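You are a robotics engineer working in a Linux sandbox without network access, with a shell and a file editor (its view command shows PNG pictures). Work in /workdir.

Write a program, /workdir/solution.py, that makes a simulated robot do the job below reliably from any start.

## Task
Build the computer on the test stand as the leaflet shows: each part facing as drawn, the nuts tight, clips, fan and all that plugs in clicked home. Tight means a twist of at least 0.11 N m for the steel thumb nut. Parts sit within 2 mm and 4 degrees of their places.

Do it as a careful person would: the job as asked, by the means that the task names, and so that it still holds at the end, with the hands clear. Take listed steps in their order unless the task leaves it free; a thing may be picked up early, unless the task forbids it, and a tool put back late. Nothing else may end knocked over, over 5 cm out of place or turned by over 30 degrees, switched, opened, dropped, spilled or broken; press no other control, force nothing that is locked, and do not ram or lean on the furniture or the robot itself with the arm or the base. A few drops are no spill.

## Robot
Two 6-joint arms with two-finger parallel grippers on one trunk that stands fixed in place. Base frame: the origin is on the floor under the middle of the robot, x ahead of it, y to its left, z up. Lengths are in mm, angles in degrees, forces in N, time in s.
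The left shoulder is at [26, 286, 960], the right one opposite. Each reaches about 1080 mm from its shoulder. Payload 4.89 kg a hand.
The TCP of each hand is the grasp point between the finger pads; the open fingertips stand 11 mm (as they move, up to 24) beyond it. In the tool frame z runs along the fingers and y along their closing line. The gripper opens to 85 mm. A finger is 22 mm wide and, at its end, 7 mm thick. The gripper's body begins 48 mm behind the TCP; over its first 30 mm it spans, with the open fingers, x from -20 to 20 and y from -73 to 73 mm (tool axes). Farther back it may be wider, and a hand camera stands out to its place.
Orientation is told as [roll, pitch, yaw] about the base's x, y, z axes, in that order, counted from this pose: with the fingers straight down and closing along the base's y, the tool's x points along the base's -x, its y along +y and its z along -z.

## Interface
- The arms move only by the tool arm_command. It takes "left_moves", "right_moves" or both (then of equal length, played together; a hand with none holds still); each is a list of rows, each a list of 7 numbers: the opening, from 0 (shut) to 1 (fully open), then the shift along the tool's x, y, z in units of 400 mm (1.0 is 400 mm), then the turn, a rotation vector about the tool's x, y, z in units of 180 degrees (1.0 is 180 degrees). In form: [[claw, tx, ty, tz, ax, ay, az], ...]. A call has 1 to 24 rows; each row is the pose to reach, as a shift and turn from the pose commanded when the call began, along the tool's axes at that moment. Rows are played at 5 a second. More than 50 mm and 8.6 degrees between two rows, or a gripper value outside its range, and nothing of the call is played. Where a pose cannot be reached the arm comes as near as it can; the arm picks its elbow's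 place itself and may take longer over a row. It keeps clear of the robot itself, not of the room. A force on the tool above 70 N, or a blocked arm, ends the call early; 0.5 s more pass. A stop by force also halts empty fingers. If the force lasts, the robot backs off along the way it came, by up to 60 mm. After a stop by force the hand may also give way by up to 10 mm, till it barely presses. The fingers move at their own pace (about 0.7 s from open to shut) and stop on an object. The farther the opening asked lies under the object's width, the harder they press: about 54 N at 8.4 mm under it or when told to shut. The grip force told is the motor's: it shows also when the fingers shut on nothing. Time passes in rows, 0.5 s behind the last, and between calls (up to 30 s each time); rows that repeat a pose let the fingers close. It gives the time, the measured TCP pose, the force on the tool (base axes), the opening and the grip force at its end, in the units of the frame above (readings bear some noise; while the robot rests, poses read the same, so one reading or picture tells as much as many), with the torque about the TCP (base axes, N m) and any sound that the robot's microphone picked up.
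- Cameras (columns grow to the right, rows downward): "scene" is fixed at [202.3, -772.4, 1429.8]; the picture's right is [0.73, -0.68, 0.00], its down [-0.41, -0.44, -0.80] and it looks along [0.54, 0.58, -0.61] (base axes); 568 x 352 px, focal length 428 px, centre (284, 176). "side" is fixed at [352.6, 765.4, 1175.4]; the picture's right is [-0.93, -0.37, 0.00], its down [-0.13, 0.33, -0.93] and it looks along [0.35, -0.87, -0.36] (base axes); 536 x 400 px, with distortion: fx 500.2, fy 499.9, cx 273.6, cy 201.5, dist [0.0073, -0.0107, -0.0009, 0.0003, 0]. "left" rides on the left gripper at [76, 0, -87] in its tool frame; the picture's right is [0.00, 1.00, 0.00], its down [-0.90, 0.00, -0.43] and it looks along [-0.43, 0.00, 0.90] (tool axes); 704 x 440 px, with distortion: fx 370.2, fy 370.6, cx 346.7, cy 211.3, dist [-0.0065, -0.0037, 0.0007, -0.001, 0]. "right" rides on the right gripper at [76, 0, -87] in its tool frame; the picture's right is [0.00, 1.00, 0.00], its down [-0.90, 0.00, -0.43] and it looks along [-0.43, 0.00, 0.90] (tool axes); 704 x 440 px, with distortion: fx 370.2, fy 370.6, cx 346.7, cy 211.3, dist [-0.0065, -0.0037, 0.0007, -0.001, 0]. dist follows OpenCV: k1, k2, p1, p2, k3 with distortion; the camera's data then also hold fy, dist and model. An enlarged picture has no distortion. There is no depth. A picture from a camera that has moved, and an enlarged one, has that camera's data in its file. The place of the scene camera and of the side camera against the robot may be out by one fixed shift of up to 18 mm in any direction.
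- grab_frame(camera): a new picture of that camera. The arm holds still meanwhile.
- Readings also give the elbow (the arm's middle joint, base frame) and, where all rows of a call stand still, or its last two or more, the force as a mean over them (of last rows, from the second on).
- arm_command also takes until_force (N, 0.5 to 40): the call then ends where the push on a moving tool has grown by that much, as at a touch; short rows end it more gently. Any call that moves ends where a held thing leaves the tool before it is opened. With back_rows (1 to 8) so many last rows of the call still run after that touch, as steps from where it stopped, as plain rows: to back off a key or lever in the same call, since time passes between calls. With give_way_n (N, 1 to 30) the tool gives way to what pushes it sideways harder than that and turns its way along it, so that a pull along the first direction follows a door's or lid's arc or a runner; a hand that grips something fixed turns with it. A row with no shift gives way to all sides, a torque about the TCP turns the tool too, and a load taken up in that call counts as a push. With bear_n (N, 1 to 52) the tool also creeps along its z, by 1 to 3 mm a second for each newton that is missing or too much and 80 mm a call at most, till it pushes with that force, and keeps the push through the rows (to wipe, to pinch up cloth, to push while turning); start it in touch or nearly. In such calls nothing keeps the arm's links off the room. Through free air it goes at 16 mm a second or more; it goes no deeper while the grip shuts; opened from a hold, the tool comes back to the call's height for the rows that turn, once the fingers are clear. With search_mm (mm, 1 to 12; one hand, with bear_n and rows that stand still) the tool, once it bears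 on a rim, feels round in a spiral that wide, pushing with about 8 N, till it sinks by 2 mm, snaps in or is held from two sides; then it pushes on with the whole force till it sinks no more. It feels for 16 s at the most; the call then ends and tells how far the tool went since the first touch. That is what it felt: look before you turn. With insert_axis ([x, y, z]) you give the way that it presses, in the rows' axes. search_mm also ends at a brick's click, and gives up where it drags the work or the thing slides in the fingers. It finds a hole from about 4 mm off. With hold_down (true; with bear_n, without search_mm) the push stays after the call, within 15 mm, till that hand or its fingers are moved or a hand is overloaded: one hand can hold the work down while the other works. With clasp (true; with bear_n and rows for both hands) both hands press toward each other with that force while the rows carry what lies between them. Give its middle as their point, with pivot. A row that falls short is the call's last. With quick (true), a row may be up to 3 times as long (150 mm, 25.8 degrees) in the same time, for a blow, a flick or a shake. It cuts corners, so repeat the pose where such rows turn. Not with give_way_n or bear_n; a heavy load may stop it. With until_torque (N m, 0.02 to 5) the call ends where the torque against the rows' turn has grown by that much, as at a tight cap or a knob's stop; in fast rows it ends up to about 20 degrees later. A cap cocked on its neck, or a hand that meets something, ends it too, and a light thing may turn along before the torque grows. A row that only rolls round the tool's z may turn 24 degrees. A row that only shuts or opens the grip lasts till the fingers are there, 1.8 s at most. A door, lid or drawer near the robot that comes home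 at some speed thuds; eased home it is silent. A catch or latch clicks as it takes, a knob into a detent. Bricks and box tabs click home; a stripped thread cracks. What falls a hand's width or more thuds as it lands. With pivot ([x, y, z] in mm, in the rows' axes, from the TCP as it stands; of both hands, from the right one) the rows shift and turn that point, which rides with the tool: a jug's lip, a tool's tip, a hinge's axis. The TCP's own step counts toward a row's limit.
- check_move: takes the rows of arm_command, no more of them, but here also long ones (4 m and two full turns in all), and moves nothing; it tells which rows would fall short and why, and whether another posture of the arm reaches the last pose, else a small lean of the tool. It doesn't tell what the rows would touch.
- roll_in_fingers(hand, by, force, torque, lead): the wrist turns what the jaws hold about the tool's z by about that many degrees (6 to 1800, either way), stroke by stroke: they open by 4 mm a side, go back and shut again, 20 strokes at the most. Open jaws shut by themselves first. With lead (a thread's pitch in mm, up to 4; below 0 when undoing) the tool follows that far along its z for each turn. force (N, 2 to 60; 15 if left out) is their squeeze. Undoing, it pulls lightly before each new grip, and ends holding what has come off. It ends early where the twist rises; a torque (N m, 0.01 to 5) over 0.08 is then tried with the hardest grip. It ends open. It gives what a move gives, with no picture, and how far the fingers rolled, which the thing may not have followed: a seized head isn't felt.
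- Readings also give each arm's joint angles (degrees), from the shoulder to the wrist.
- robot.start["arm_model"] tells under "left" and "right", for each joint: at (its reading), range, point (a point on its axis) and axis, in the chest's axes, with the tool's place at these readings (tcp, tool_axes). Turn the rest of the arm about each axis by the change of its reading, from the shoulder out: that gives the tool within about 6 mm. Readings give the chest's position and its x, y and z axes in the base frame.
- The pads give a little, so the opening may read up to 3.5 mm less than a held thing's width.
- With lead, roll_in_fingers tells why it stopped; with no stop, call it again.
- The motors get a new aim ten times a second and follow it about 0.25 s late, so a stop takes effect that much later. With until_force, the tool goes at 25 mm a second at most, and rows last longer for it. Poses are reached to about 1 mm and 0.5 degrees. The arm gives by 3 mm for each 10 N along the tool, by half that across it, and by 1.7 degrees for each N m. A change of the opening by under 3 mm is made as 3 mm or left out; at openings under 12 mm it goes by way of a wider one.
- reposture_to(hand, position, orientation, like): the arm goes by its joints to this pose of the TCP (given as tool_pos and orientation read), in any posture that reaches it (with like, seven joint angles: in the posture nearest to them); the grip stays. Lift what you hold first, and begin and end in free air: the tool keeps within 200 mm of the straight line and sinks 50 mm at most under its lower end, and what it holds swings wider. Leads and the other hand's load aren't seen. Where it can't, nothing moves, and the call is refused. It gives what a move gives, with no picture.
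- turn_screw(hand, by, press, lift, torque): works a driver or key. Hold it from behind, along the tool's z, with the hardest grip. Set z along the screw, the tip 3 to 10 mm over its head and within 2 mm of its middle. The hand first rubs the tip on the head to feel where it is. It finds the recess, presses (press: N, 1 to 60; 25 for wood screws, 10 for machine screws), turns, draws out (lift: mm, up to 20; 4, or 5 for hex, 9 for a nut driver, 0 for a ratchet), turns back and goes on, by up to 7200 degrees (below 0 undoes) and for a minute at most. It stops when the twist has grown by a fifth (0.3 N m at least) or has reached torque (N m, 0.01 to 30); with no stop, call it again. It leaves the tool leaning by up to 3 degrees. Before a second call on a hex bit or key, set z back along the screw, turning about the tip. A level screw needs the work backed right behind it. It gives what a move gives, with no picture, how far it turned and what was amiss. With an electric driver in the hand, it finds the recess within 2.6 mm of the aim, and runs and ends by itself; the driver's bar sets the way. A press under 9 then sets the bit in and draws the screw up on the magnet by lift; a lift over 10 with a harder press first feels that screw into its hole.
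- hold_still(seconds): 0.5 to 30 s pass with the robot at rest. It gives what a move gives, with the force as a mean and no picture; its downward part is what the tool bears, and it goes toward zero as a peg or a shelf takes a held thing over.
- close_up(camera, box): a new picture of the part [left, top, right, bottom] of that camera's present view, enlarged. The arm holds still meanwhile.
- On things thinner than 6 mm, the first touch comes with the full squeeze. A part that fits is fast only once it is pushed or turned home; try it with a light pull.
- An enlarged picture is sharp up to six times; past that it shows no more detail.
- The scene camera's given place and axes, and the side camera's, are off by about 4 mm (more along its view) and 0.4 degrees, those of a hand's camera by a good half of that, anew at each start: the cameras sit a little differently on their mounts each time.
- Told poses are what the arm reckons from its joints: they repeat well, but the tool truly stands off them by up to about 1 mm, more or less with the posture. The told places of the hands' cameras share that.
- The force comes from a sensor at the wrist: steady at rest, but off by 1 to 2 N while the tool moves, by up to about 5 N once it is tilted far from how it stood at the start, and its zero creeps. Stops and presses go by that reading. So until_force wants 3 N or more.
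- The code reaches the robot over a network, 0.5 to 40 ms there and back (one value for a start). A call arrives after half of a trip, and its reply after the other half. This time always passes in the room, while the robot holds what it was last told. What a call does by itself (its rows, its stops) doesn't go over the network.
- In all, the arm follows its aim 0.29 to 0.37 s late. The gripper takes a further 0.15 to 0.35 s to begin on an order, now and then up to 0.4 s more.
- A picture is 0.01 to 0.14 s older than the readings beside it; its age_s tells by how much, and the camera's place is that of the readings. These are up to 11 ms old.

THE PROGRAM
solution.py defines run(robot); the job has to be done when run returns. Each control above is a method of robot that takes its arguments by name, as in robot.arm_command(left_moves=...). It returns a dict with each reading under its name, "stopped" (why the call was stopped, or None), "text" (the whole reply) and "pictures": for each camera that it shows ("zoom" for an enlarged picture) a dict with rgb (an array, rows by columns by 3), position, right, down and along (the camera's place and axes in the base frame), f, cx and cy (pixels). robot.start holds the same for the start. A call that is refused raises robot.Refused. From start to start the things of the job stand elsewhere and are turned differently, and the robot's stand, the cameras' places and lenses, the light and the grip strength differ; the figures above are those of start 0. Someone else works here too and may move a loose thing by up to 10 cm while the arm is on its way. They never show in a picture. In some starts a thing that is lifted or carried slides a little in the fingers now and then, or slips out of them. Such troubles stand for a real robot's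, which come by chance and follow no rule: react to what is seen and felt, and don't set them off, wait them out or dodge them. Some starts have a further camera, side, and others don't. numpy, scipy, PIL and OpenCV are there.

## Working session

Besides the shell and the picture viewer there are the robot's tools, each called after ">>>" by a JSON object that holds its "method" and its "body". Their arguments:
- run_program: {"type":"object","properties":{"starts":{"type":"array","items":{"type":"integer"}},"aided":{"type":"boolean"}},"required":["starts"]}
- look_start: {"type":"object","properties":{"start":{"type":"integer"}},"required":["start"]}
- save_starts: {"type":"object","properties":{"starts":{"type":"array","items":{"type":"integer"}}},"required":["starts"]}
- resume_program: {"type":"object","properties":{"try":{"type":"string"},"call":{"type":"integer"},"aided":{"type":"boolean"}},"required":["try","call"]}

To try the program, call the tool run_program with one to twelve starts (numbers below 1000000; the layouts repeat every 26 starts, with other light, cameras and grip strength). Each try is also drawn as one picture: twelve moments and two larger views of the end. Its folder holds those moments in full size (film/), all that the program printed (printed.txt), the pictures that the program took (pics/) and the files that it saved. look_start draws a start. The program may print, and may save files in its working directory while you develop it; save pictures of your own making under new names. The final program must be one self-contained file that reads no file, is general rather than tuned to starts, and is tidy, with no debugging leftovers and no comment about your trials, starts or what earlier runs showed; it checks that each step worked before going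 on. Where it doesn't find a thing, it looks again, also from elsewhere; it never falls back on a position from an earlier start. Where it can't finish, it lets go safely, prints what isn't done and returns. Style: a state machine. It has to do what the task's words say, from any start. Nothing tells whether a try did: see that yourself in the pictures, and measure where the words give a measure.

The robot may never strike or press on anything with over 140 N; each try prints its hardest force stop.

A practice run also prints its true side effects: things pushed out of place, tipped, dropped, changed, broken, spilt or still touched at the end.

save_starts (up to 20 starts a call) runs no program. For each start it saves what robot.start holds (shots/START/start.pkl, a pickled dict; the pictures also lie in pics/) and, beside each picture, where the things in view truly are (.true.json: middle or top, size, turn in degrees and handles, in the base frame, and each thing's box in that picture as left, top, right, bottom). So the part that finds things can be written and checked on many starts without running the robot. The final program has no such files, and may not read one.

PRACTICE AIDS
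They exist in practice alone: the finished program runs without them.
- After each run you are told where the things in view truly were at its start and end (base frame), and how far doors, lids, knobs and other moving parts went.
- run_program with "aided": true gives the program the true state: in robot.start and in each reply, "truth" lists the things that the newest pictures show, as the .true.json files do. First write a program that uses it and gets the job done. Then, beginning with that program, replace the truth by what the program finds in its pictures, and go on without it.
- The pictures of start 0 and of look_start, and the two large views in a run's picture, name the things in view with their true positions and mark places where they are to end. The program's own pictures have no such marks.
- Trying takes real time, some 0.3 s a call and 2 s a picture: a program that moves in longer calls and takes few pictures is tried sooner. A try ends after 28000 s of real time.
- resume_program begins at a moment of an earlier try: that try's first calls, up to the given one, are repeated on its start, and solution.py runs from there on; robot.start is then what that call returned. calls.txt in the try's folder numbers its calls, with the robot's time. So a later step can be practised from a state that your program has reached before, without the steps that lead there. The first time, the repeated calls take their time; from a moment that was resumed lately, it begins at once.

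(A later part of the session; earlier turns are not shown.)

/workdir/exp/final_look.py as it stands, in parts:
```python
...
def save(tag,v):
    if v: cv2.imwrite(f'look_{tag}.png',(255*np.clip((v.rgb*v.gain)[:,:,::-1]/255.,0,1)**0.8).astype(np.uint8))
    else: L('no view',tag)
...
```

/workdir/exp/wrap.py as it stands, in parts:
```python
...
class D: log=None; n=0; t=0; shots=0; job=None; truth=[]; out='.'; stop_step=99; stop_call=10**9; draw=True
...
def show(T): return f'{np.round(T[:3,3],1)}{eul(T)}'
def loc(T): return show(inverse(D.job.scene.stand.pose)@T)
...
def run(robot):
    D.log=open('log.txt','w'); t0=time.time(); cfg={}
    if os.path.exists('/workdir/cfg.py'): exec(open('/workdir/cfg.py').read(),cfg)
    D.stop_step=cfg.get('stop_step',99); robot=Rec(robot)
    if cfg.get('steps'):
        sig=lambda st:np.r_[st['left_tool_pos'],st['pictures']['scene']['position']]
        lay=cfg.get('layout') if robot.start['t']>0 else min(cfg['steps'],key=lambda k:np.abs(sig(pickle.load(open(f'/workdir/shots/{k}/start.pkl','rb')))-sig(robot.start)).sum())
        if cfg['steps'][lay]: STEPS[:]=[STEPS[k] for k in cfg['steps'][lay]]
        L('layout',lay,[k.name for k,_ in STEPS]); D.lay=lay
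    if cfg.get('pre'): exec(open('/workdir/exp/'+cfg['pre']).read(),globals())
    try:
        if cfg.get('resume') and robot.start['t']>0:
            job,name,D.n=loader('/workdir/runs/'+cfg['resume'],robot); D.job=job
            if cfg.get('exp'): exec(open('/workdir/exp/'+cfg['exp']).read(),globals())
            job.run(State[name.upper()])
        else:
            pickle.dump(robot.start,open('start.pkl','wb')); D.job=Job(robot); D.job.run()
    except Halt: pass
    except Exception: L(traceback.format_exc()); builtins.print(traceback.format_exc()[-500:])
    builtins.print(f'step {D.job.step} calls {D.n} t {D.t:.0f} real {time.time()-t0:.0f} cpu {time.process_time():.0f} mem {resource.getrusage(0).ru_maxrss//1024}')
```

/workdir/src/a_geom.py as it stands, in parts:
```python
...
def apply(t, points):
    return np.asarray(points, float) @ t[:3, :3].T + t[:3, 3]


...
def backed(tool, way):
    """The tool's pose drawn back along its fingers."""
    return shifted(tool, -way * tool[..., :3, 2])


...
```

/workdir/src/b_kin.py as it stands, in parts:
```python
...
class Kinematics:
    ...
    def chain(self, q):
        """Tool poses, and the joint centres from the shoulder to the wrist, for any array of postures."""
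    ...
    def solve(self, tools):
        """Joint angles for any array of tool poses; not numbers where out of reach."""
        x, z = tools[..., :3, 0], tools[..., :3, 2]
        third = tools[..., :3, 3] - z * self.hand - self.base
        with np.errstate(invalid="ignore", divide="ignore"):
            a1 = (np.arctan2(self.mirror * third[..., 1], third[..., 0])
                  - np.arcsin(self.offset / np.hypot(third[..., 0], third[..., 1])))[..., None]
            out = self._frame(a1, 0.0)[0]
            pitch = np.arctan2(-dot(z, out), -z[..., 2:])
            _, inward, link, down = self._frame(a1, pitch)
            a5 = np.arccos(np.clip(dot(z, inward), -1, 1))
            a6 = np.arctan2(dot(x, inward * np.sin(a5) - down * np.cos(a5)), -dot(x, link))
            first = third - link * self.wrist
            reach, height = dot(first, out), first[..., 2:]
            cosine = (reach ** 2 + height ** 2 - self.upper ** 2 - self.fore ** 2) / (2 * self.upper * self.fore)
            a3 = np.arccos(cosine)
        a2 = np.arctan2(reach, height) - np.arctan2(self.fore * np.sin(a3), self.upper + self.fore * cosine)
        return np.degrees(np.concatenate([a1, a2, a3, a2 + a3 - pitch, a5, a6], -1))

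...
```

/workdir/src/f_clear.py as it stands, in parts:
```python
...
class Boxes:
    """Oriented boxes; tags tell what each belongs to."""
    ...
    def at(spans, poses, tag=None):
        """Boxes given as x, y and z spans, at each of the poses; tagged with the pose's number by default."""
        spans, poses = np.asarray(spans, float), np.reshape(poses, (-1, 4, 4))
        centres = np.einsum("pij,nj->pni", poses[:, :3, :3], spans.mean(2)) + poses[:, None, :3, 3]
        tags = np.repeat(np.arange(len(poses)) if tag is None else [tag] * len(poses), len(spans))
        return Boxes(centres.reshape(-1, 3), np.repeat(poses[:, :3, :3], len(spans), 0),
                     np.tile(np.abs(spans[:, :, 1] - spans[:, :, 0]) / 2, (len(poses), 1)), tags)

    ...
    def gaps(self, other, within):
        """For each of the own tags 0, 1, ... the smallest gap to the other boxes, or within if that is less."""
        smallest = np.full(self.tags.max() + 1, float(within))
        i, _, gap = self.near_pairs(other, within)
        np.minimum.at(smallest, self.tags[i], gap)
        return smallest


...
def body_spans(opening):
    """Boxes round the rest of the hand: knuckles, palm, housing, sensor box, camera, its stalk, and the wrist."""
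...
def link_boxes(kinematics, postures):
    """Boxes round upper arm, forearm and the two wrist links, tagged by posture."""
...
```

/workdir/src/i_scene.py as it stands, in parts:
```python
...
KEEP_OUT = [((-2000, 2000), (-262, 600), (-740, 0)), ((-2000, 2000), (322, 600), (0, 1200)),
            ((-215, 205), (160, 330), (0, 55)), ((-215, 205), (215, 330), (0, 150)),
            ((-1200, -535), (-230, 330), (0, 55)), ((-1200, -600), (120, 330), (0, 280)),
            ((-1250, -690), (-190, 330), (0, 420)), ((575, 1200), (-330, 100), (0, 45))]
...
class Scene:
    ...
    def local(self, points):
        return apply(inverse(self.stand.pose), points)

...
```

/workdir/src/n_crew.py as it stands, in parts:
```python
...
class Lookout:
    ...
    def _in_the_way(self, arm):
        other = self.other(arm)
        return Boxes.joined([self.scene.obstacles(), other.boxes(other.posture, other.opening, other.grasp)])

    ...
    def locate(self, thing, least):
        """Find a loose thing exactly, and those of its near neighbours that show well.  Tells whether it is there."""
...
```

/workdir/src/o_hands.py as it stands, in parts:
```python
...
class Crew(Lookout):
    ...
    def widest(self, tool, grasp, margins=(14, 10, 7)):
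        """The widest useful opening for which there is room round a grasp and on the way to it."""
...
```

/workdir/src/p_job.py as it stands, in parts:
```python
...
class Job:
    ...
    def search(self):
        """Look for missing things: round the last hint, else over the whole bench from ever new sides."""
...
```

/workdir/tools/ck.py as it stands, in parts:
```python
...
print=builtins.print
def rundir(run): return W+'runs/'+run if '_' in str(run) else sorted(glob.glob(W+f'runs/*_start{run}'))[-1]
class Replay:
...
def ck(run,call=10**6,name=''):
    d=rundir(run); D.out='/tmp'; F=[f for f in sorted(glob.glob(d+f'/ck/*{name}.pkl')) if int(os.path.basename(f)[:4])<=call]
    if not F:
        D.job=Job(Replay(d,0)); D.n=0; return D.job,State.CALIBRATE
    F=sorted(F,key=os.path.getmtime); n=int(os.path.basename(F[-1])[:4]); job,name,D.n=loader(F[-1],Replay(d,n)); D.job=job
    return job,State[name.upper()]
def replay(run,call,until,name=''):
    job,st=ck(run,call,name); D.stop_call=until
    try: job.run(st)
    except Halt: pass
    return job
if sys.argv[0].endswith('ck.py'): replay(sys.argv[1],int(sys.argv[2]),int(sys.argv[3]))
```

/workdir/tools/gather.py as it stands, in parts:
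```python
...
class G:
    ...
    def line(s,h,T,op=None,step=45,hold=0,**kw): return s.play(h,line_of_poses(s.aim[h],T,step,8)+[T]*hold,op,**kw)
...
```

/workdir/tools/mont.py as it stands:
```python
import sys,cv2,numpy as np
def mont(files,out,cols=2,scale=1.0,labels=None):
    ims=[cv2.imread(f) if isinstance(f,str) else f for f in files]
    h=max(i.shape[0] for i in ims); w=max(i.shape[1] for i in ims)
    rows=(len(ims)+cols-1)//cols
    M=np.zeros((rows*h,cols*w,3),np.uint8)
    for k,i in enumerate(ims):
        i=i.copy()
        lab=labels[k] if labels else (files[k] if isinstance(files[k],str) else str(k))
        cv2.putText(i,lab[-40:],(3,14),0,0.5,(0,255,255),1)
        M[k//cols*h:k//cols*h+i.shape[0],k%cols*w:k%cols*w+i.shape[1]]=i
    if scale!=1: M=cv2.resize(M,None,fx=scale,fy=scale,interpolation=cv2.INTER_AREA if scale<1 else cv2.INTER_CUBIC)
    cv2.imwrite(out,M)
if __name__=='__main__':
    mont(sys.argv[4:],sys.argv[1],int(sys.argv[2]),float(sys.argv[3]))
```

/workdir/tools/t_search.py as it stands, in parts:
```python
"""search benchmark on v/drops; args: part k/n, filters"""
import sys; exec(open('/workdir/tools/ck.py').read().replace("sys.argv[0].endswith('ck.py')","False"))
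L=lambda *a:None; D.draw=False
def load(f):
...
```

```bash
cd /workdir; export OMP_NUM_THREADS=1; cat > /tmp/a.py <<'E'
exec(open('/workdir/tools/ck.py').read().replace("sys.argv[0].endswith","False and sys.argv[0].endswith"))
import io
for run,c,n in (('055_start86',596,603),('055_start95',1068,1075),('055_start95',1077,1086)):
    D.log=io.StringIO(); D.draw=False
    job=replay(run,c,n,'locate'); w=job.way
    R=Replay(rundir(run),c).R
    for k,name,r in R:
        if k<=n and 'out of reach' in r['text']:
            print(run,k,r['left_tool_pos'],r['left_joint angles'],r['left_elbow'],'right',r['right_tool_pos'],r['right_elbow'])
    a=job.arms[0]; print('aim',show(a.aim),a.posture); print('goal',a.kinematics.solve(backed(w.tool,40)),a.kinematics.solve(w.tool)); print(np.array(a.kinematics.chain(a.posture)[1]))
print(a.kinematics.limits,a.kinematics.base)
E
python /tmp/a.py; ls runs/054_start86/pics | grep png | tr '\n' ' ' | cut -c1-2500
```

```text
pick: the left arm fell short
055_start86 603 [695.7, -257.6, 909.9] [50.9, 70.3, 0.0, 39.8, 143.5, 145.8, 47.4] [307.0, 104.9, 1102.9] right [470.6, -427.3, 1211.0] [-75.0, -363.2, 1359.0]
aim [ 695.7 -257.6  909.9][ 172.5   61.7 -169.9] [ 50.9  70.3  39.7 143.3 145.8  47.5]
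goal [ 56.4  86.4  29.2 150.4 149.9  51.3] [ 54.1  92.1  20.1 150.1 148.5  47.7]
[[ 312.2  109.4 1102.9]
 [ 544.5 -176.4  968.8]
 [ 440.5 -260.9  968.8]
 [ 493.2 -325.8 1023.7]
 [  -0.8   -0.6   -0. ]]
pick: the left arm fell short
055_start95 1074 [664.5, -49.9, 856.3] [42.8, 52.8, 0.0, 81.6, 157.0, 146.0, -109.0] [303.0, 185.0, 1217.0] right [471.7, -426.6, 1211.4] [-73.8, -363.9, 1360.0]
aim [644.9 -77.5 794.1][174.2 -61.2  37.3] [  45.8   60.4   79.3  162.9  148.6 -113.4]
goal [  47.3   62.2   79.1  164.9  149.9 -116.8] [  44.5   65.4   76.8  170.   148.7 -121.6]
[[ 317.6  155.1 1169.9]
 [ 494.2  -26.6  870.8]
 [ 398.1 -120.   870.8]
 [ 462.2 -185.9  910.1]
 [  -0.7   -0.7   -0. ]]
055_start95 1085 [639.3, -81.0, 850.4] [45.9, 53.3, 0.0, 81.3, 156.6, 146.2, 63.6] [292.0, 169.9, 1214.1] right [471.3, -427.5, 1211.1] [-74.0, -362.9, 1359.2]
aim [664.7 -67.7 795.9][-179.7   59.4 -150.3] [ 43.7  60.   79.3 165.6 145.4  59.3]
goal [ 46.5  60.   80.1 162.3 146.4  64. ] [ 43.8  63.3  78.  167.  145.3  59.7]
[[ 326.1  165.6 1172.2]
 [ 510.8  -11.   874.9]
 [ 418.2 -107.8  874.9]
 [ 483.1 -169.8  919.1]
 [  -0.7   -0.7   -0. ]]
[[-170.  170.]
 [ -95.  112.]
 [  10.  164.]
 [ -66.  273.]
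 [  12.  170.]
 [-175.  175.]] [ 60.  420.  959.9]
000_left.png 000_right.png 000_scene.png 000_side.png 005_zoom.png 007_zoom.png 010_zoom.png 013_zoom.png 016_zoom.png 018_zoom.png 022_zoom.png 025_zoom.png 029_zoom.png 031_zoom.png 034_zoom.png 039_zoom.png 042_zoom.png 045_zoom.png 047_zoom.png 050_zoom.png 054_zoom.png 057_zoom.png 059_zoom.png 062_zoom.png 064_zoom.png 067_zoom.png 069_zoom.png 072_zoom.png 078_zoom.png 080_zoom.png 083_zoom.png 085_zoom.png 088_zoom.png 090_zoom.png 093_zoom.png 095_zoom.png 097_zoom.png 1001_zoom.png 100_zoom.png 1010_zoom.png 1011_zoom.png 1023_zoom.png 1025_zoom.png 1027_zoom.png 1029_zoom.png 1033_zoom.png 103_zoom.png 1041_zoom.png 1044_zoom.png 1056_zoom.png 1058_zoom.png 1060_zoom.png 1062_zoom.png 1068_zoom.png 106_zoom.png 1070_zoom.png 1081_zoom.png 108_zoom.png 112_zoom.png 125_zoom.png 127_zoom.png 130_zoom.png 143_zoom.png 146_zoom.png 148_zoom.png 161_zoom.png 163_zoom.png 165_zoom.png 180_zoom.png 182_zoom.png 187_zoom.png 196_zoom.png 198_zoom.png 200_zoom.png 208_zoom.png 212_zoom.png 214_zoom.png 217_zoom.png 219_zoom.png 222_zoom.png 228_zoom.png 230_zoom.png 244_zoom.png 276_zoom.png 281_zoom.png 283_zoom.png 285_zoom.png 292_zoom.png 295_zoom.png 304_zoom.png 432_zoom.png 436_zoom.png 438_zoom.png 440_zoom.png 448_zoom.png 451_zoom.png 469_zoom.png 498_zoom.png 501_zoom.png 503_zoom.png 507_zoom.png 514_zoom.png 517_zoom.png 528_zoom.png 587_zoom.png 589_zoom.png 591_zoom.png 594_zoom.png 600_zoom.png 602_zoom.png 610_zoom.png 612_zoom.png 614_zoom.png 616_zoom.png 623_zoom.png 626_zoom.png 637_zoom.png 639_zoom.png 641_zoom.png 643_zoom.png 651_zoom.png 654_zoom.png 665_zoom.png 670_zoom.png 672_zoom.png 674_zoom.png 680_zoom.png 682_zoom.png 693_zoom.png 696_zoom.png 698_zoom.png 702_zoom.png 710_zoom.png 713_zoom.png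 730_zoom.png 732_zoom.png 734_zoom.png 736_zoom.png 742_zoom.png 745_zoom.png 758_zoom.png 760_zoom.png 762_zoom.png 764_zoom.png 771_zoom.png 774_zoom.png 803_zoom.png 805_zoom.png 807_zoom.png 809_zoom.png 815_zoom.png 818_zoom.png 842_zoom.png 844_zoom.png 847_zoom.png 849_zoom.png 851_zoom.png 856_zoom.png 858_zoom.png 861_zoom.png 868_zoom.png 871_zoom.png 885_zoom.png 889_zoom.png 891_zoom.png 893_zoom.png 902_zoom.png 903_zoom.png 912_zoom.png 915_zoom.png 927_zoom.png 929_zoom.png 931_zoom.png 933_zoom.png 940_zoom.png 942_zoom.png 958_zoom.png 960_zoom.png 962_zoom.png 964_zoom.png 972_zoom.png 973_zoom.png 981_zoom.png 983_zoom.png 995_zoom.png 997_zoom.png 999_zoom.png 
```

```bash
cd /workdir; sed -n 836,872p runs/054_start86/calls.txt | tr '\n' ';'; echo; r=runs/054_start86/pics; python tools/mont.py v/a.png 4 0.55 $r/842_zoom.png $r/844_zoom.png $r/847_zoom.png $r/849_zoom.png $r/851_zoom.png $r/856_zoom.png $r/858_zoom.png $r/861_zoom.png; for n in 842 844 847 849 851 856 858 861; do python -c "
import json;d=json.load(open('$r/${n}_zoom.json'));print($n,{k:v for k,v in d.items() if k in('position','along','down','camera')})"; done; grep -A14 'LOCATE power module step 13' runs/055_start86/log.txt | cut -c1-170
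```

```text
836 2041.1 s arm_command;837 2043.6 s arm_command;838 2045.7 s arm_command;839 2047.6 s arm_command;840 2049.9 s arm_command;841 2055.4 s arm_command;842 2057.7 s arm_command;843 2063.2 s arm_command;844 2063.2 s close_up;845 2068.8 s arm_command;846 2069.7 s arm_command;847 2069.7 s close_up;848 2075.2 s arm_command;849 2076.1 s arm_command;850 2077.7 s arm_command;851 2079.3 s arm_command;852 2082.2 s arm_command;853 2085.1 s arm_command;854 2086.4 s arm_command;855 2087.7 s arm_command;856 2088.8 s arm_command;857 2090.7 s arm_command;858 2093.0 s arm_command;859 2093.0 s close_up;860 2096.2 s arm_command;861 2096.2 s close_up;862 2100.2 s arm_command;863 2100.2 s close_up;864 2105.3 s arm_command;865 2105.4 s close_up;866 2106.9 s arm_command;867 2109.4 s arm_command;868 2111.5 s arm_command;869 2113.6 s arm_command;870 2117.9 s arm_command;871 2117.9 s close_up;872 2123.0 s arm_command;
842 {'position': [801.8, -194.0, 938.1], 'down': [0.9016, 0.0032, 0.4326], 'along': [0.4326, -0.0022, -0.9016]}
844 {'position': [793.3, -124.4, 981.9], 'down': [0.7394, -0.3753, 0.559], 'along': [0.4504, -0.3415, -0.8249]}
847 {'position': [840.6, -295.8, 982.0], 'down': [0.4579, 0.6911, 0.5592], 'along': [0.2095, 0.5274, -0.8234]}
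849 {'position': [623.4, -438.7, 930.4], 'down': [0.433, -0.7, 0.5679], 'along': [0.2509, -0.5115, -0.8218]}
851 {'position': [594.0, -597.1, 930.5], 'down': [0.7601, 0.3492, 0.5481], 'along': [0.4245, 0.3717, -0.8256]}
856 {'position': [621.9, -439.2, 931.5], 'down': [0.1642, -0.8121, 0.56], 'along': [0.2202, -0.5233, -0.8233]}
858 {'position': [592.5, -596.5, 931.5], 'down': [0.7582, 0.35, 0.5502], 'along': [0.4254, 0.3741, -0.8242]}
861 {'position': [585.0, -514.7, 895.9], 'down': [-0.8476, 0.1542, -0.5078], 'along': [0.5003, -0.0869, -0.8614]}
[844] LOCATE power module step 13 t=2085 cpu=74 
[848]   relocate power module True 0.73 [ 410.7 -183.2    7.1][177.8 -84.  -97.9] moved [-0.6  0.5  0.7] err 
[848]   way_to_seat r24/t56/w52 in part [18.5  0.  32.8][180. -40. 180.] 0.5s
[848] PICK power module step 13 t=2092 cpu=74 
[850]   pregrasp [-0.4  0.2 -1.3] open 66.2
[853]   settle [-0.6 -0.2  0.6] [ 0.1 -0.3  0.1]
[854]   feel {'until_force': 6} False [ 0.4 -0.1 -0.2] F [ 0.4  0.3 -0.1]
[855]   grips True 51.8 52.2
[856]   grips True 51.8 52.2
[856] CARRY power module step 13 t=2108 cpu=74 
[856] INSERT power module step 13 t=2108 cpu=74 r5/t40/w52 in part [18.5  0.  32.8][180. -40. 180.]
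[864]   register [-1.7  0.8 -5.6] [-0.1  0.  -0. ]
[864]   register [-0.3 -1.3  0.4] [-0.1  0.  -0. ]
[864]   held 2 0.45 change in tool [ 2.7  0.5 -5.1] [-0.9  0.7 -0. ]
[865]   settle [ 0.  -0.5  0.1] [ 0.4 -0.   0.2]
```

View /workdir/v/a.png

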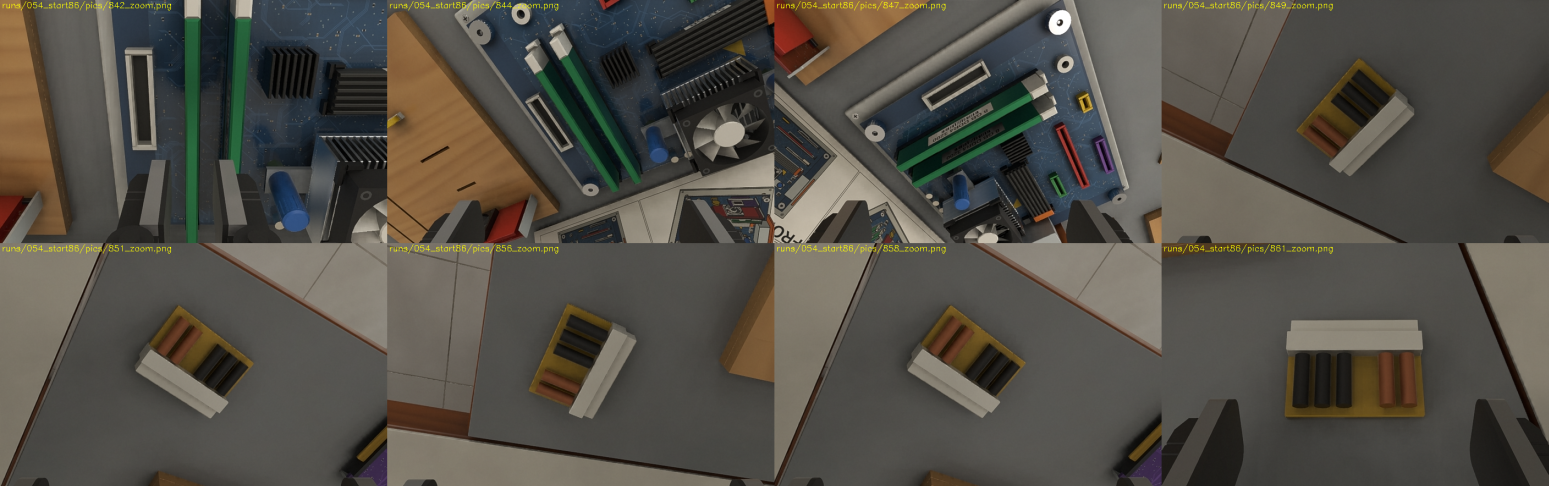

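```bash
cd /workdir; export OMP_NUM_THREADS=1; cat > /tmp/a.py <<'E'
exec(open('/workdir/tools/ck.py').read().replace("sys.argv[0].endswith","False and sys.argv[0].endswith"))
import io,json
D.log=io.StringIO(); D.draw=False
job=replay('055_start86',844,850,'locate'); w=job.way; a=w.arm
for t in (w.tool,backed(w.tool,40)):
    q=a.kinematics.solve(t); print(q); P=np.array(a.kinematics.chain(q)[1])[:4]; print(job.scene.local(P))
st=job.scene.stand.pose
# top-down maps on the bench level from the first wide pictures
r='/workdir/runs/054_start86/pics/'
import glob
ims=[]
for n in ('005','007','010','013','016','018'):
    d=json.load(open(r+n+'_zoom.json')); im=cv2.imread(r+n+'_zoom.png')
    X,Y=np.meshgrid(np.arange(-1300,1300,4.),np.arange(500,-1100,-4.)); P=apply(st,np.stack([X,Y,0*X],-1))-d['position']
    z=P@d['along']; u=d['cx']+d['f']*(P@d['right'])/z; v=d['cy']+d['f']*(P@d['down'])/z; u[z<0]=-5
    m=cv2.remap(im,u.astype('f4'),v.astype('f4'),1); m=(255*(m/255.)**0.7).astype('u1')
    for x in range(-1200,1300,200): cv2.line(m,((x+1300)//4,0),((x+1300)//4,8),(0,255,255)); cv2.putText(m,str(x),((x+1300)//4-15,20),0,.35,(0,255,255))
    for y in range(-1000,500,200): cv2.putText(m,str(y),(0,(500-y)//4+3),0,.35,(0,255,255))
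    for (x0,x1),(y0,y1),_ in KEEP_OUT: cv2.rectangle(m,((x0+1300)//4,(500-y1)//4),((x1+1300)//4,(500-y0)//4),(0,0,255))
    ims.append(m)
cv2.imwrite('/workdir/v/a.png',np.vstack([np.hstack(ims[:3]),np.hstack(ims[3:])]))
E
python /tmp/a.py
```

```text
[-29.9  54.3 130.2 238.9  73.5 -11.2]
[[ 472.6 -505.5  466.8]
 [ 457.1 -532.3   76. ]
 [ 341.  -465.5   76. ]
 [ 370.1 -415.   157.3]]
[-31.9  50.8 136.7 241.5  72.  -12.4]
[[ 474.2 -524.8  487.3]
 [ 447.1 -568.3   98.7]
 [ 333.3 -497.6   98.7]
 [ 364.3 -447.6  179.6]]
```

View /workdir/v/a.png

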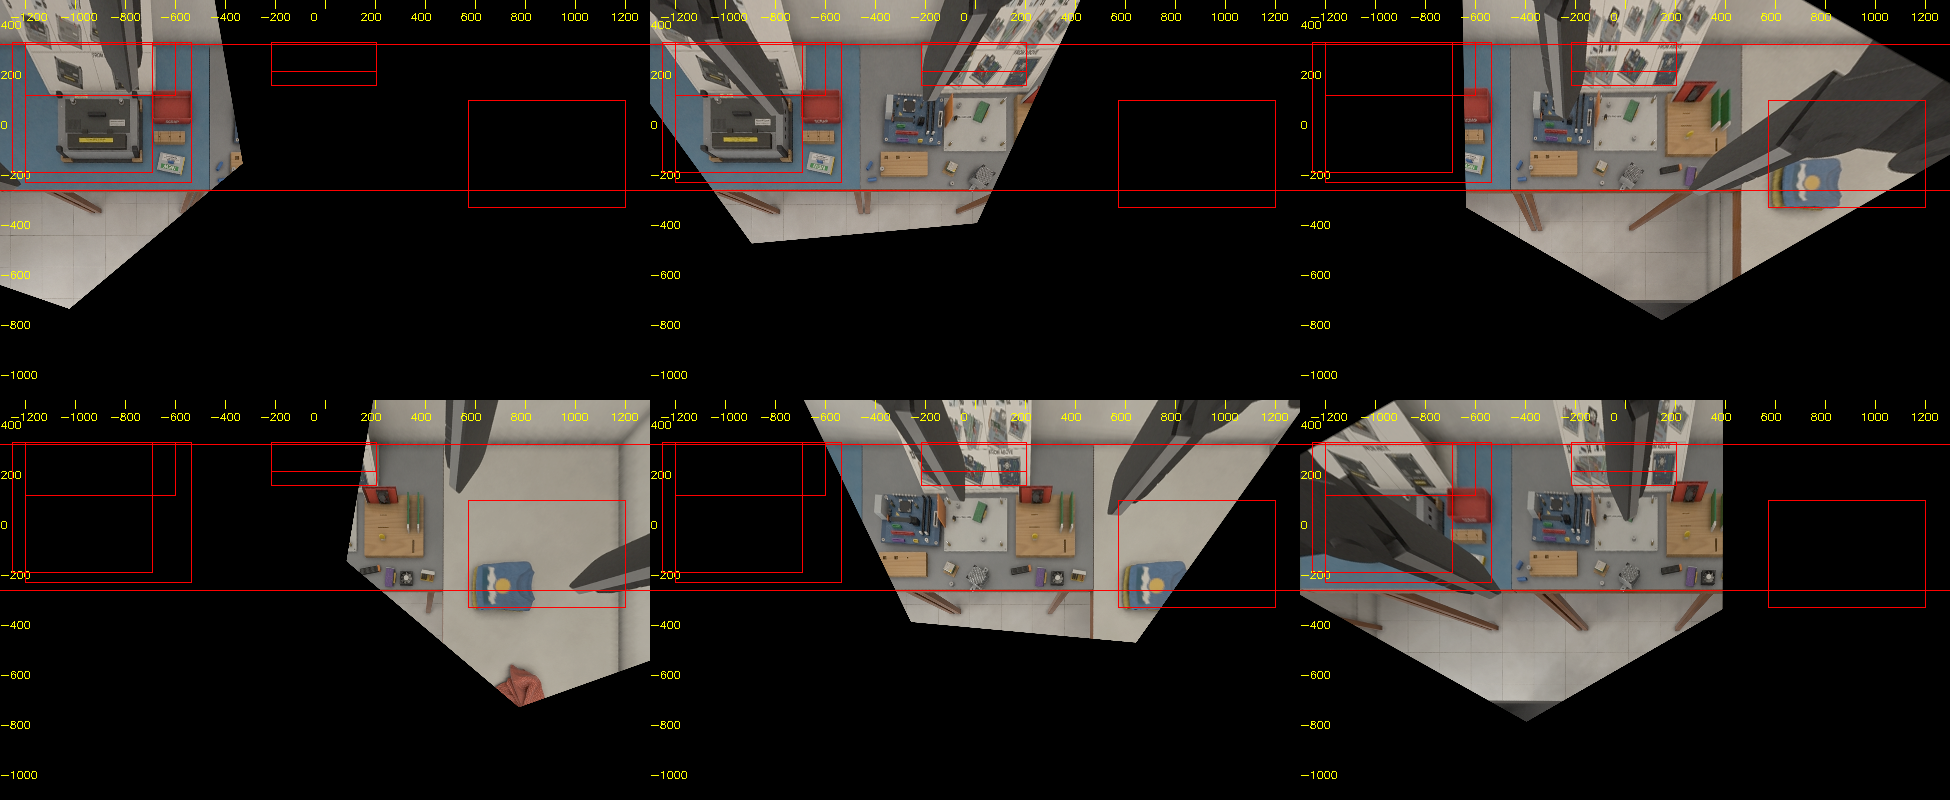

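```bash
cd /workdir; export OMP_NUM_THREADS=1; cat > /tmp/a.py <<'E'
import glob,pickle,numpy as np
Q=[]
for d in sorted(glob.glob('/workdir/runs/04[89]_*')+glob.glob('/workdir/runs/05[05]_*')):
    for name in sorted(glob.glob(d+'/replies*.pkl')):
        f=open(name,'rb')
        try:
            while 1:
                n,k,r=pickle.load(f)
                if k=='arm_command' and n>0:
                    for h in('left','right'): Q.append(r[h+'_joint angles']+['out of reach' in r['text'] and h+' hand out' in r['text']])
        except (EOFError,pickle.UnpicklingError): pass
Q=np.array(Q,float); np.save('/tmp/Q.npy',Q); print(len(Q))
H,xe,ye=np.histogram2d(Q[:,5],Q[:,4],[np.arange(10,175,5),np.arange(0,280,20)])
print('q5\\q4',ye.astype(int))
for x,row in zip(xe,H):
    if x<45 or x>115: print(int(x),row.astype(int))
np.set_printoptions(suppress=True,precision=0); print(np.unique(np.round(Q[Q[:,5]>141]/4)*4,axis=0))
E
python /tmp/a.py
cat > /tmp/b.py <<'E'
exec(open('/workdir/tools/ck.py').read().replace("sys.argv[0].endswith","False and sys.argv[0].endswith"))
import io
D.log=io.StringIO(); D.draw=False
job,st=ck('055_start93',918,'locate'); job.locate(); w=job.way; a=w.arm; c=job.crew
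op=c.widest(w.tool,w.grasp); print(loc(w.tool),op)
for b in (0,10,20,30,40):
    t=backed(w.tool,b); q=a.kinematics.solve(t); ob=c._in_the_way(a)
    print(b,q,[round(float(Boxes.at([s],t).gaps(ob,20)[0]),1) for s in body_spans(op)],link_boxes(a.kinematics,q[None]).gaps(ob,20))
E
python /tmp/b.py
```

```text
44280
q5\q4 [  0  20  40  60  80 100 120 140 160 180 200 220 240 260]
10 [0 0 0 0 0 0 0 0 0 0 0 0 0]
15 [0 0 0 0 1 0 0 0 0 0 0 0 0]
20 [ 0  0  0 10  6  4  0  0  0  0  0  0  0]
25 [ 0  8 16 19 12  0  1  6  0  0  0  0  0]
30 [ 0 12  0  6  5 67 45  0  0  0  0  2  0]
35 [  0   0   7   0   0  27   9  10 169   6   7   9   0]
40 [  0   0   2  11  16 102  20  32  39   1   3   0   0]
120 [ 0  0  2 23 15 16  3  1 17 14  1  2  0]
125 [0 0 0 1 0 7 9 2 4 5 0 0 0]
130 [0 0 0 0 7 0 2 6 5 4 0 0 0]
135 [0 0 0 0 0 0 2 2 1 1 2 0 0]
140 [0 0 0 0 0 0 1 0 0 5 5 0 0]
145 [0 0 0 0 0 0 0 4 7 0 0 0 0]
150 [0 0 0 0 0 6 0 0 0 0 0 0 0]
155 [0 0 0 0 0 0 0 0 0 0 0 0 0]
160 [0 0 0 0 0 0 0 0 0 0 0 0 0]
165 [0 0 0 0 0 0 0 0 0 0 0 0 0]
[[  24.   52.    0.   84.  116.  152.  -68.    0.]
 [  24.   56.    0.   84.  120.  152.  -68.    0.]
 [  28.   56.    0.   76.  104.  152.  -60.    0.]
 [  28.   56.    0.   80.  112.  152.  -64.    0.]
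 [  32.   56.    0.  104.  200.  140. -136.    0.]
 [  32.   56.    0.  104.  200.  144. -136.    0.]
 [  44.   52.    0.   80.  156.  144. -108.    0.]
 [  44.   52.    0.   80.  156.  148.   64.    0.]
 [  44.   60.    0.   80.  160.  148.   64.    0.]
 [  44.   60.    0.   80.  164.  148. -112.    0.]
 [  44.   60.    0.   80.  164.  148.   64.    0.]
 [  44.   60.    0.   80.  168.  144.   60.    0.]
 [  44.   64.    0.   80.  168.  144.   60.    0.]
 [  48.   56.    0.   80.  156.  148. -108.    0.]
 [  52.   72.    0.   40.  144.  144.   48.    0.]]
[330.5 191.1  24.5][-177.7  -46.8   32. ] 56.7
0 [  -1.3   88.9   14.6  135.9  126.  -135. ] [20.0, 11.6, 17.6, 13.9, 20.0, 20.0, 20.0, 20.0] [20.]
10 [  -0.9   86.4   18.8  137.3  126.2 -134.6] [20.0, 16.6, 12.6, 13.9, 20.0, 20.0, 20.0, 20.0] [20.]
20 [  -0.5   84.3   22.1  138.3  126.4 -134.2] [20.0, 20.0, 3.5, 13.9, 20.0, 20.0, 20.0, 20.0] [20.]
30 [  -0.1   82.5   25.   139.1  126.6 -133.8] [20.0, 20.0, -5.3, 18.9, 20.0, 20.0, 20.0, 20.0] [20.]
40 [   0.2   80.8   27.5  139.6  126.8 -133.4] [20.0, 20.0, -5.3, 20.0, 20.0, 20.0, 20.0, 20.0] [20.]
```

```bash
cd /workdir; ls tools; cat > /tmp/a.py <<'E'
import glob,re,collections,numpy as np
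S=collections.defaultdict(lambda:([],[]))
G=collections.defaultdict(lambda:([],[]))
for f in sorted(glob.glob('/workdir/runs/04[5-9]_*/log.txt')+glob.glob('/workdir/runs/05[05]_*/log.txt')):
    last={}; kind=None
    for l in open(f):
        m=re.search(r'relocate (.*) True ([\d.]+) ',l)
        if m: last[m[1]]=float(m[2])
        m=re.search(r'\] PICK (.*) step',l)
        if m: kind=m[1]
        m=re.search(r'grips (True|False) ([\d.]+)',l)
        if m and kind and kind in last:
            S[kind][m[1]=='False' and float(m[2])<3].append(last[kind]); kind=None
for k,(a,b) in S.items(): print(k,len(a),'real pct0,2,5,25,50',np.round(np.percentile(a,[0,2,5,25,50]),2),'<=.45:',sum(x<=.45 for x in a),'| empty',sorted(b))
E
python /tmp/a.py; sed -n 168,224p src/h_detect.py
```

```text
base0.py
build.py
ck.py
drop.py
dropv.py
ed.py
gather.py
groups.py
lg
lib.py
mk_drops.py
mont.py
ortho.py
pfit.py
pfit_cache.pkl
pic.py
show.py
steps.py
sum.sh
sv.py
t_bite.py
t_cal.py
t_cal2.py
t_dbg.py
t_det.py
t_drop.py
t_g.py
t_heights.py
t_kin.py
t_leaf.py
t_leaf2.py
t_map.py
t_nut.py
t_nut2.py
t_ortho.py
t_pad.py
t_plan.py
t_plan2.py
t_reloc.py
t_reloc2.py
t_search.py
t_stand.py
t_surv.py
t_tmp.py
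graphics card 34 real pct0,2,5,25,50 [0.42 0.47 0.49 0.56 0.61] <=.45: 1 | empty []
thumb nut 170 real pct0,2,5,25,50 [0.42 0.44 0.47 0.68 0.76] <=.45: 5 | empty [0.42, 0.42, 0.42, 0.42, 0.42, 0.42, 0.42, 0.42, 0.42, 0.5, 0.63, 0.66]
mainboard 32 real pct0,2,5,25,50 [0.49 0.49 0.5  0.53 0.56] <=.45: 0 | empty []
processor 28 real pct0,2,5,25,50 [0.66 0.66 0.68 0.78 0.84] <=.45: 0 | empty []
storage stick 27 real pct0,2,5,25,50 [0.51 0.54 0.56 0.62 0.67] <=.45: 0 | empty []
cooler 24 real pct0,2,5,25,50 [0.49 0.52 0.57 0.66 0.71] <=.45: 0 | empty []
cooler clip 63 real pct0,2,5,25,50 [0.72 0.73 0.74 0.93 0.97] <=.45: 0 | empty [0.99]
fan 23 real pct0,2,5,25,50 [0.49 0.5  0.51 0.57 0.64] <=.45: 0 | empty []
memory module 48 real pct0,2,5,25,50 [0.62 0.69 0.74 0.82 0.87] <=.45: 0 | empty [0.42, 0.63]
power module 30 real pct0,2,5,25,50 [0.5  0.53 0.56 0.63 0.72] <=.45: 0 | empty [0.6, 0.63, 0.69]
network card 42 real pct0,2,5,25,50 [0.51 0.54 0.56 0.6  0.68] <=.45: 0 | empty []
diagnostic card 40 real pct0,2,5,25,50 [0.51 0.52 0.53 0.63 0.66] <=.45: 0 | empty []
beeper 39 real pct0,2,5,25,50 [0.42 0.44 0.52 0.62 0.68] <=.45: 2 | empty []
coin cell 21 real pct0,2,5,25,50 [0.56 0.58 0.62 0.69 0.81] <=.45: 0 | empty []

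def best_views(views, point, count=3):
    """The views that show a point largest, and well inside the picture."""
    rated = []
    for view in views:
        pixel, depth = view.project(point)
        if depth > 20 and view.holds(pixel, 12) and not view.behind_fingers(pixel):
            rated.append((view.scale_at(point) * unit(view.position - point)[2] ** 2, view))
    return [view for _, view in sorted(rated, key=lambda item: -item[0])[:count]]


def judge(kind, placed, views, others):
    """How well a placed thing explains the views, from 0 to about 1."""
    edges = edge_quality(kind.shape, placed, views, others, budget=200, tolerance=0.5)[0]
    return kind.faint * edges * colour_quality(kind.shape, placed, views, others)


def spun(kind, placed, spin):
    """A pose turned about the thing's middle by a rotation given in its own frame."""
    return placed @ pose(kind.shape.centre - spin @ kind.shape.centre, spin)


def look_alikes(kind, placed):
    """The other ways round that have nearly the outline of a pose."""
    spins = [rot(axis, 180) for axis in (EX, EY, EZ)[:0 if kind is NUT else 1 if kind.turns > 1 else 3]]
    return [spun(kind, placed, spin) for spin in spins + [rot(EZ, 90), rot(EZ, -90)] * (kind is PROCESSOR)]


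def levelled(kind, placed):
    """A pose turned about the thing's middle till it lies flat."""
    return spun(kind, placed, rot_between(kind.side_up(placed), placed[2, :3]))


def near_misses(kind, placed):
    """The poses that a fit may have just missed: levelled, and shifted by one fin."""
    level = levelled(kind, placed)
    pitch = EX * 3.55 if kind is COOLER else EY * 4 if kind is STICK else None
    return [level] + ([] if pitch is None else [level @ pose(pitch), level @ pose(-pitch)])


def refine(kind, start, views, others, reach, thorough=False):
    """Fit a kind to views from a rough pose, trying the other ways round, too.  Gives (score, pose)."""
    lean, budget, finest = 12 if kind.grips else 0.3, 250 if thorough else 120, 0.6 if thorough else 1.0

    def rated(placed):
        return judge(kind, placed, views, others) * kind.likelihood(placed), placed

    def fitted(placed, within):
        prior = placed, stiffness((3 * within, 3 * within, 12 if kind.grips else 1), (lean, lean, 10))
        return rated(fit_shape(kind.shape, placed, views, within, prior, others, budget=budget, finest=finest))

    def best_of(results):
        return max(results, key=lambda result: result[0])

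    best = fitted(start, reach)
    if best[0] > 0.08:
        rivals = sorted(map(rated, look_alikes(kind, best[1])), key=lambda result: -result[0])[:1 + thorough]
```

```bash
cd /workdir; ls; ls src old tools; wc -l src/*.py solution.py; cmp solution.py old/clean_ctx19a.py && echo same
```

```text
cfg.py
exp
old
pics
runs
shots
solution.py
src
start0
tools
v
old:
clean_ctx19a.py
src3
src_ctx10
src_ctx11
src_ctx12
src_ctx13a
src_ctx14a
src_ctx15a
src_ctx16a
src_ctx16b
src_ctx17a
src_ctx18a
src_ctx19a
src_ctx9

src:
a_geom.py
b_kin.py
c_solid.py
d_models.py
e_fit.py
f_clear.py
g_kinds.py
h_detect.py
i_scene.py
j_arm.py
k_travel.py
l_calib.py
m_plan.py
n_crew.py
o_hands.py
p_job.py

tools:
base0.py
build.py
ck.py
drop.py
dropv.py
ed.py
gather.py
groups.py
lg
lib.py
mk_drops.py
mont.py
ortho.py
pfit.py
pfit_cache.pkl
pic.py
show.py
steps.py
sum.sh
sv.py
t_bite.py
t_cal.py
t_cal2.py
t_dbg.py
t_det.py
t_drop.py
t_g.py
t_heights.py
t_kin.py
t_leaf.py
t_leaf2.py
t_map.py
t_nut.py
t_nut2.py
t_ortho.py
t_pad.py
t_plan.py
t_plan2.py
t_reloc.py
t_reloc2.py
t_search.py
t_stand.py
t_surv.py
t_tmp.py
   136 src/a_geom.py
    76 src/b_kin.py
   140 src/c_solid.py
   236 src/d_models.py
   302 src/e_fit.py
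    85 src/f_clear.py
   245 src/g_kinds.py
   257 src/h_detect.py
   329 src/i_scene.py
   180 src/j_arm.py
   105 src/k_travel.py
    31 src/l_calib.py
   414 src/m_plan.py
   163 src/n_crew.py
   360 src/o_hands.py
   295 src/p_job.py
  3354 solution.py
  6708 total
same
```

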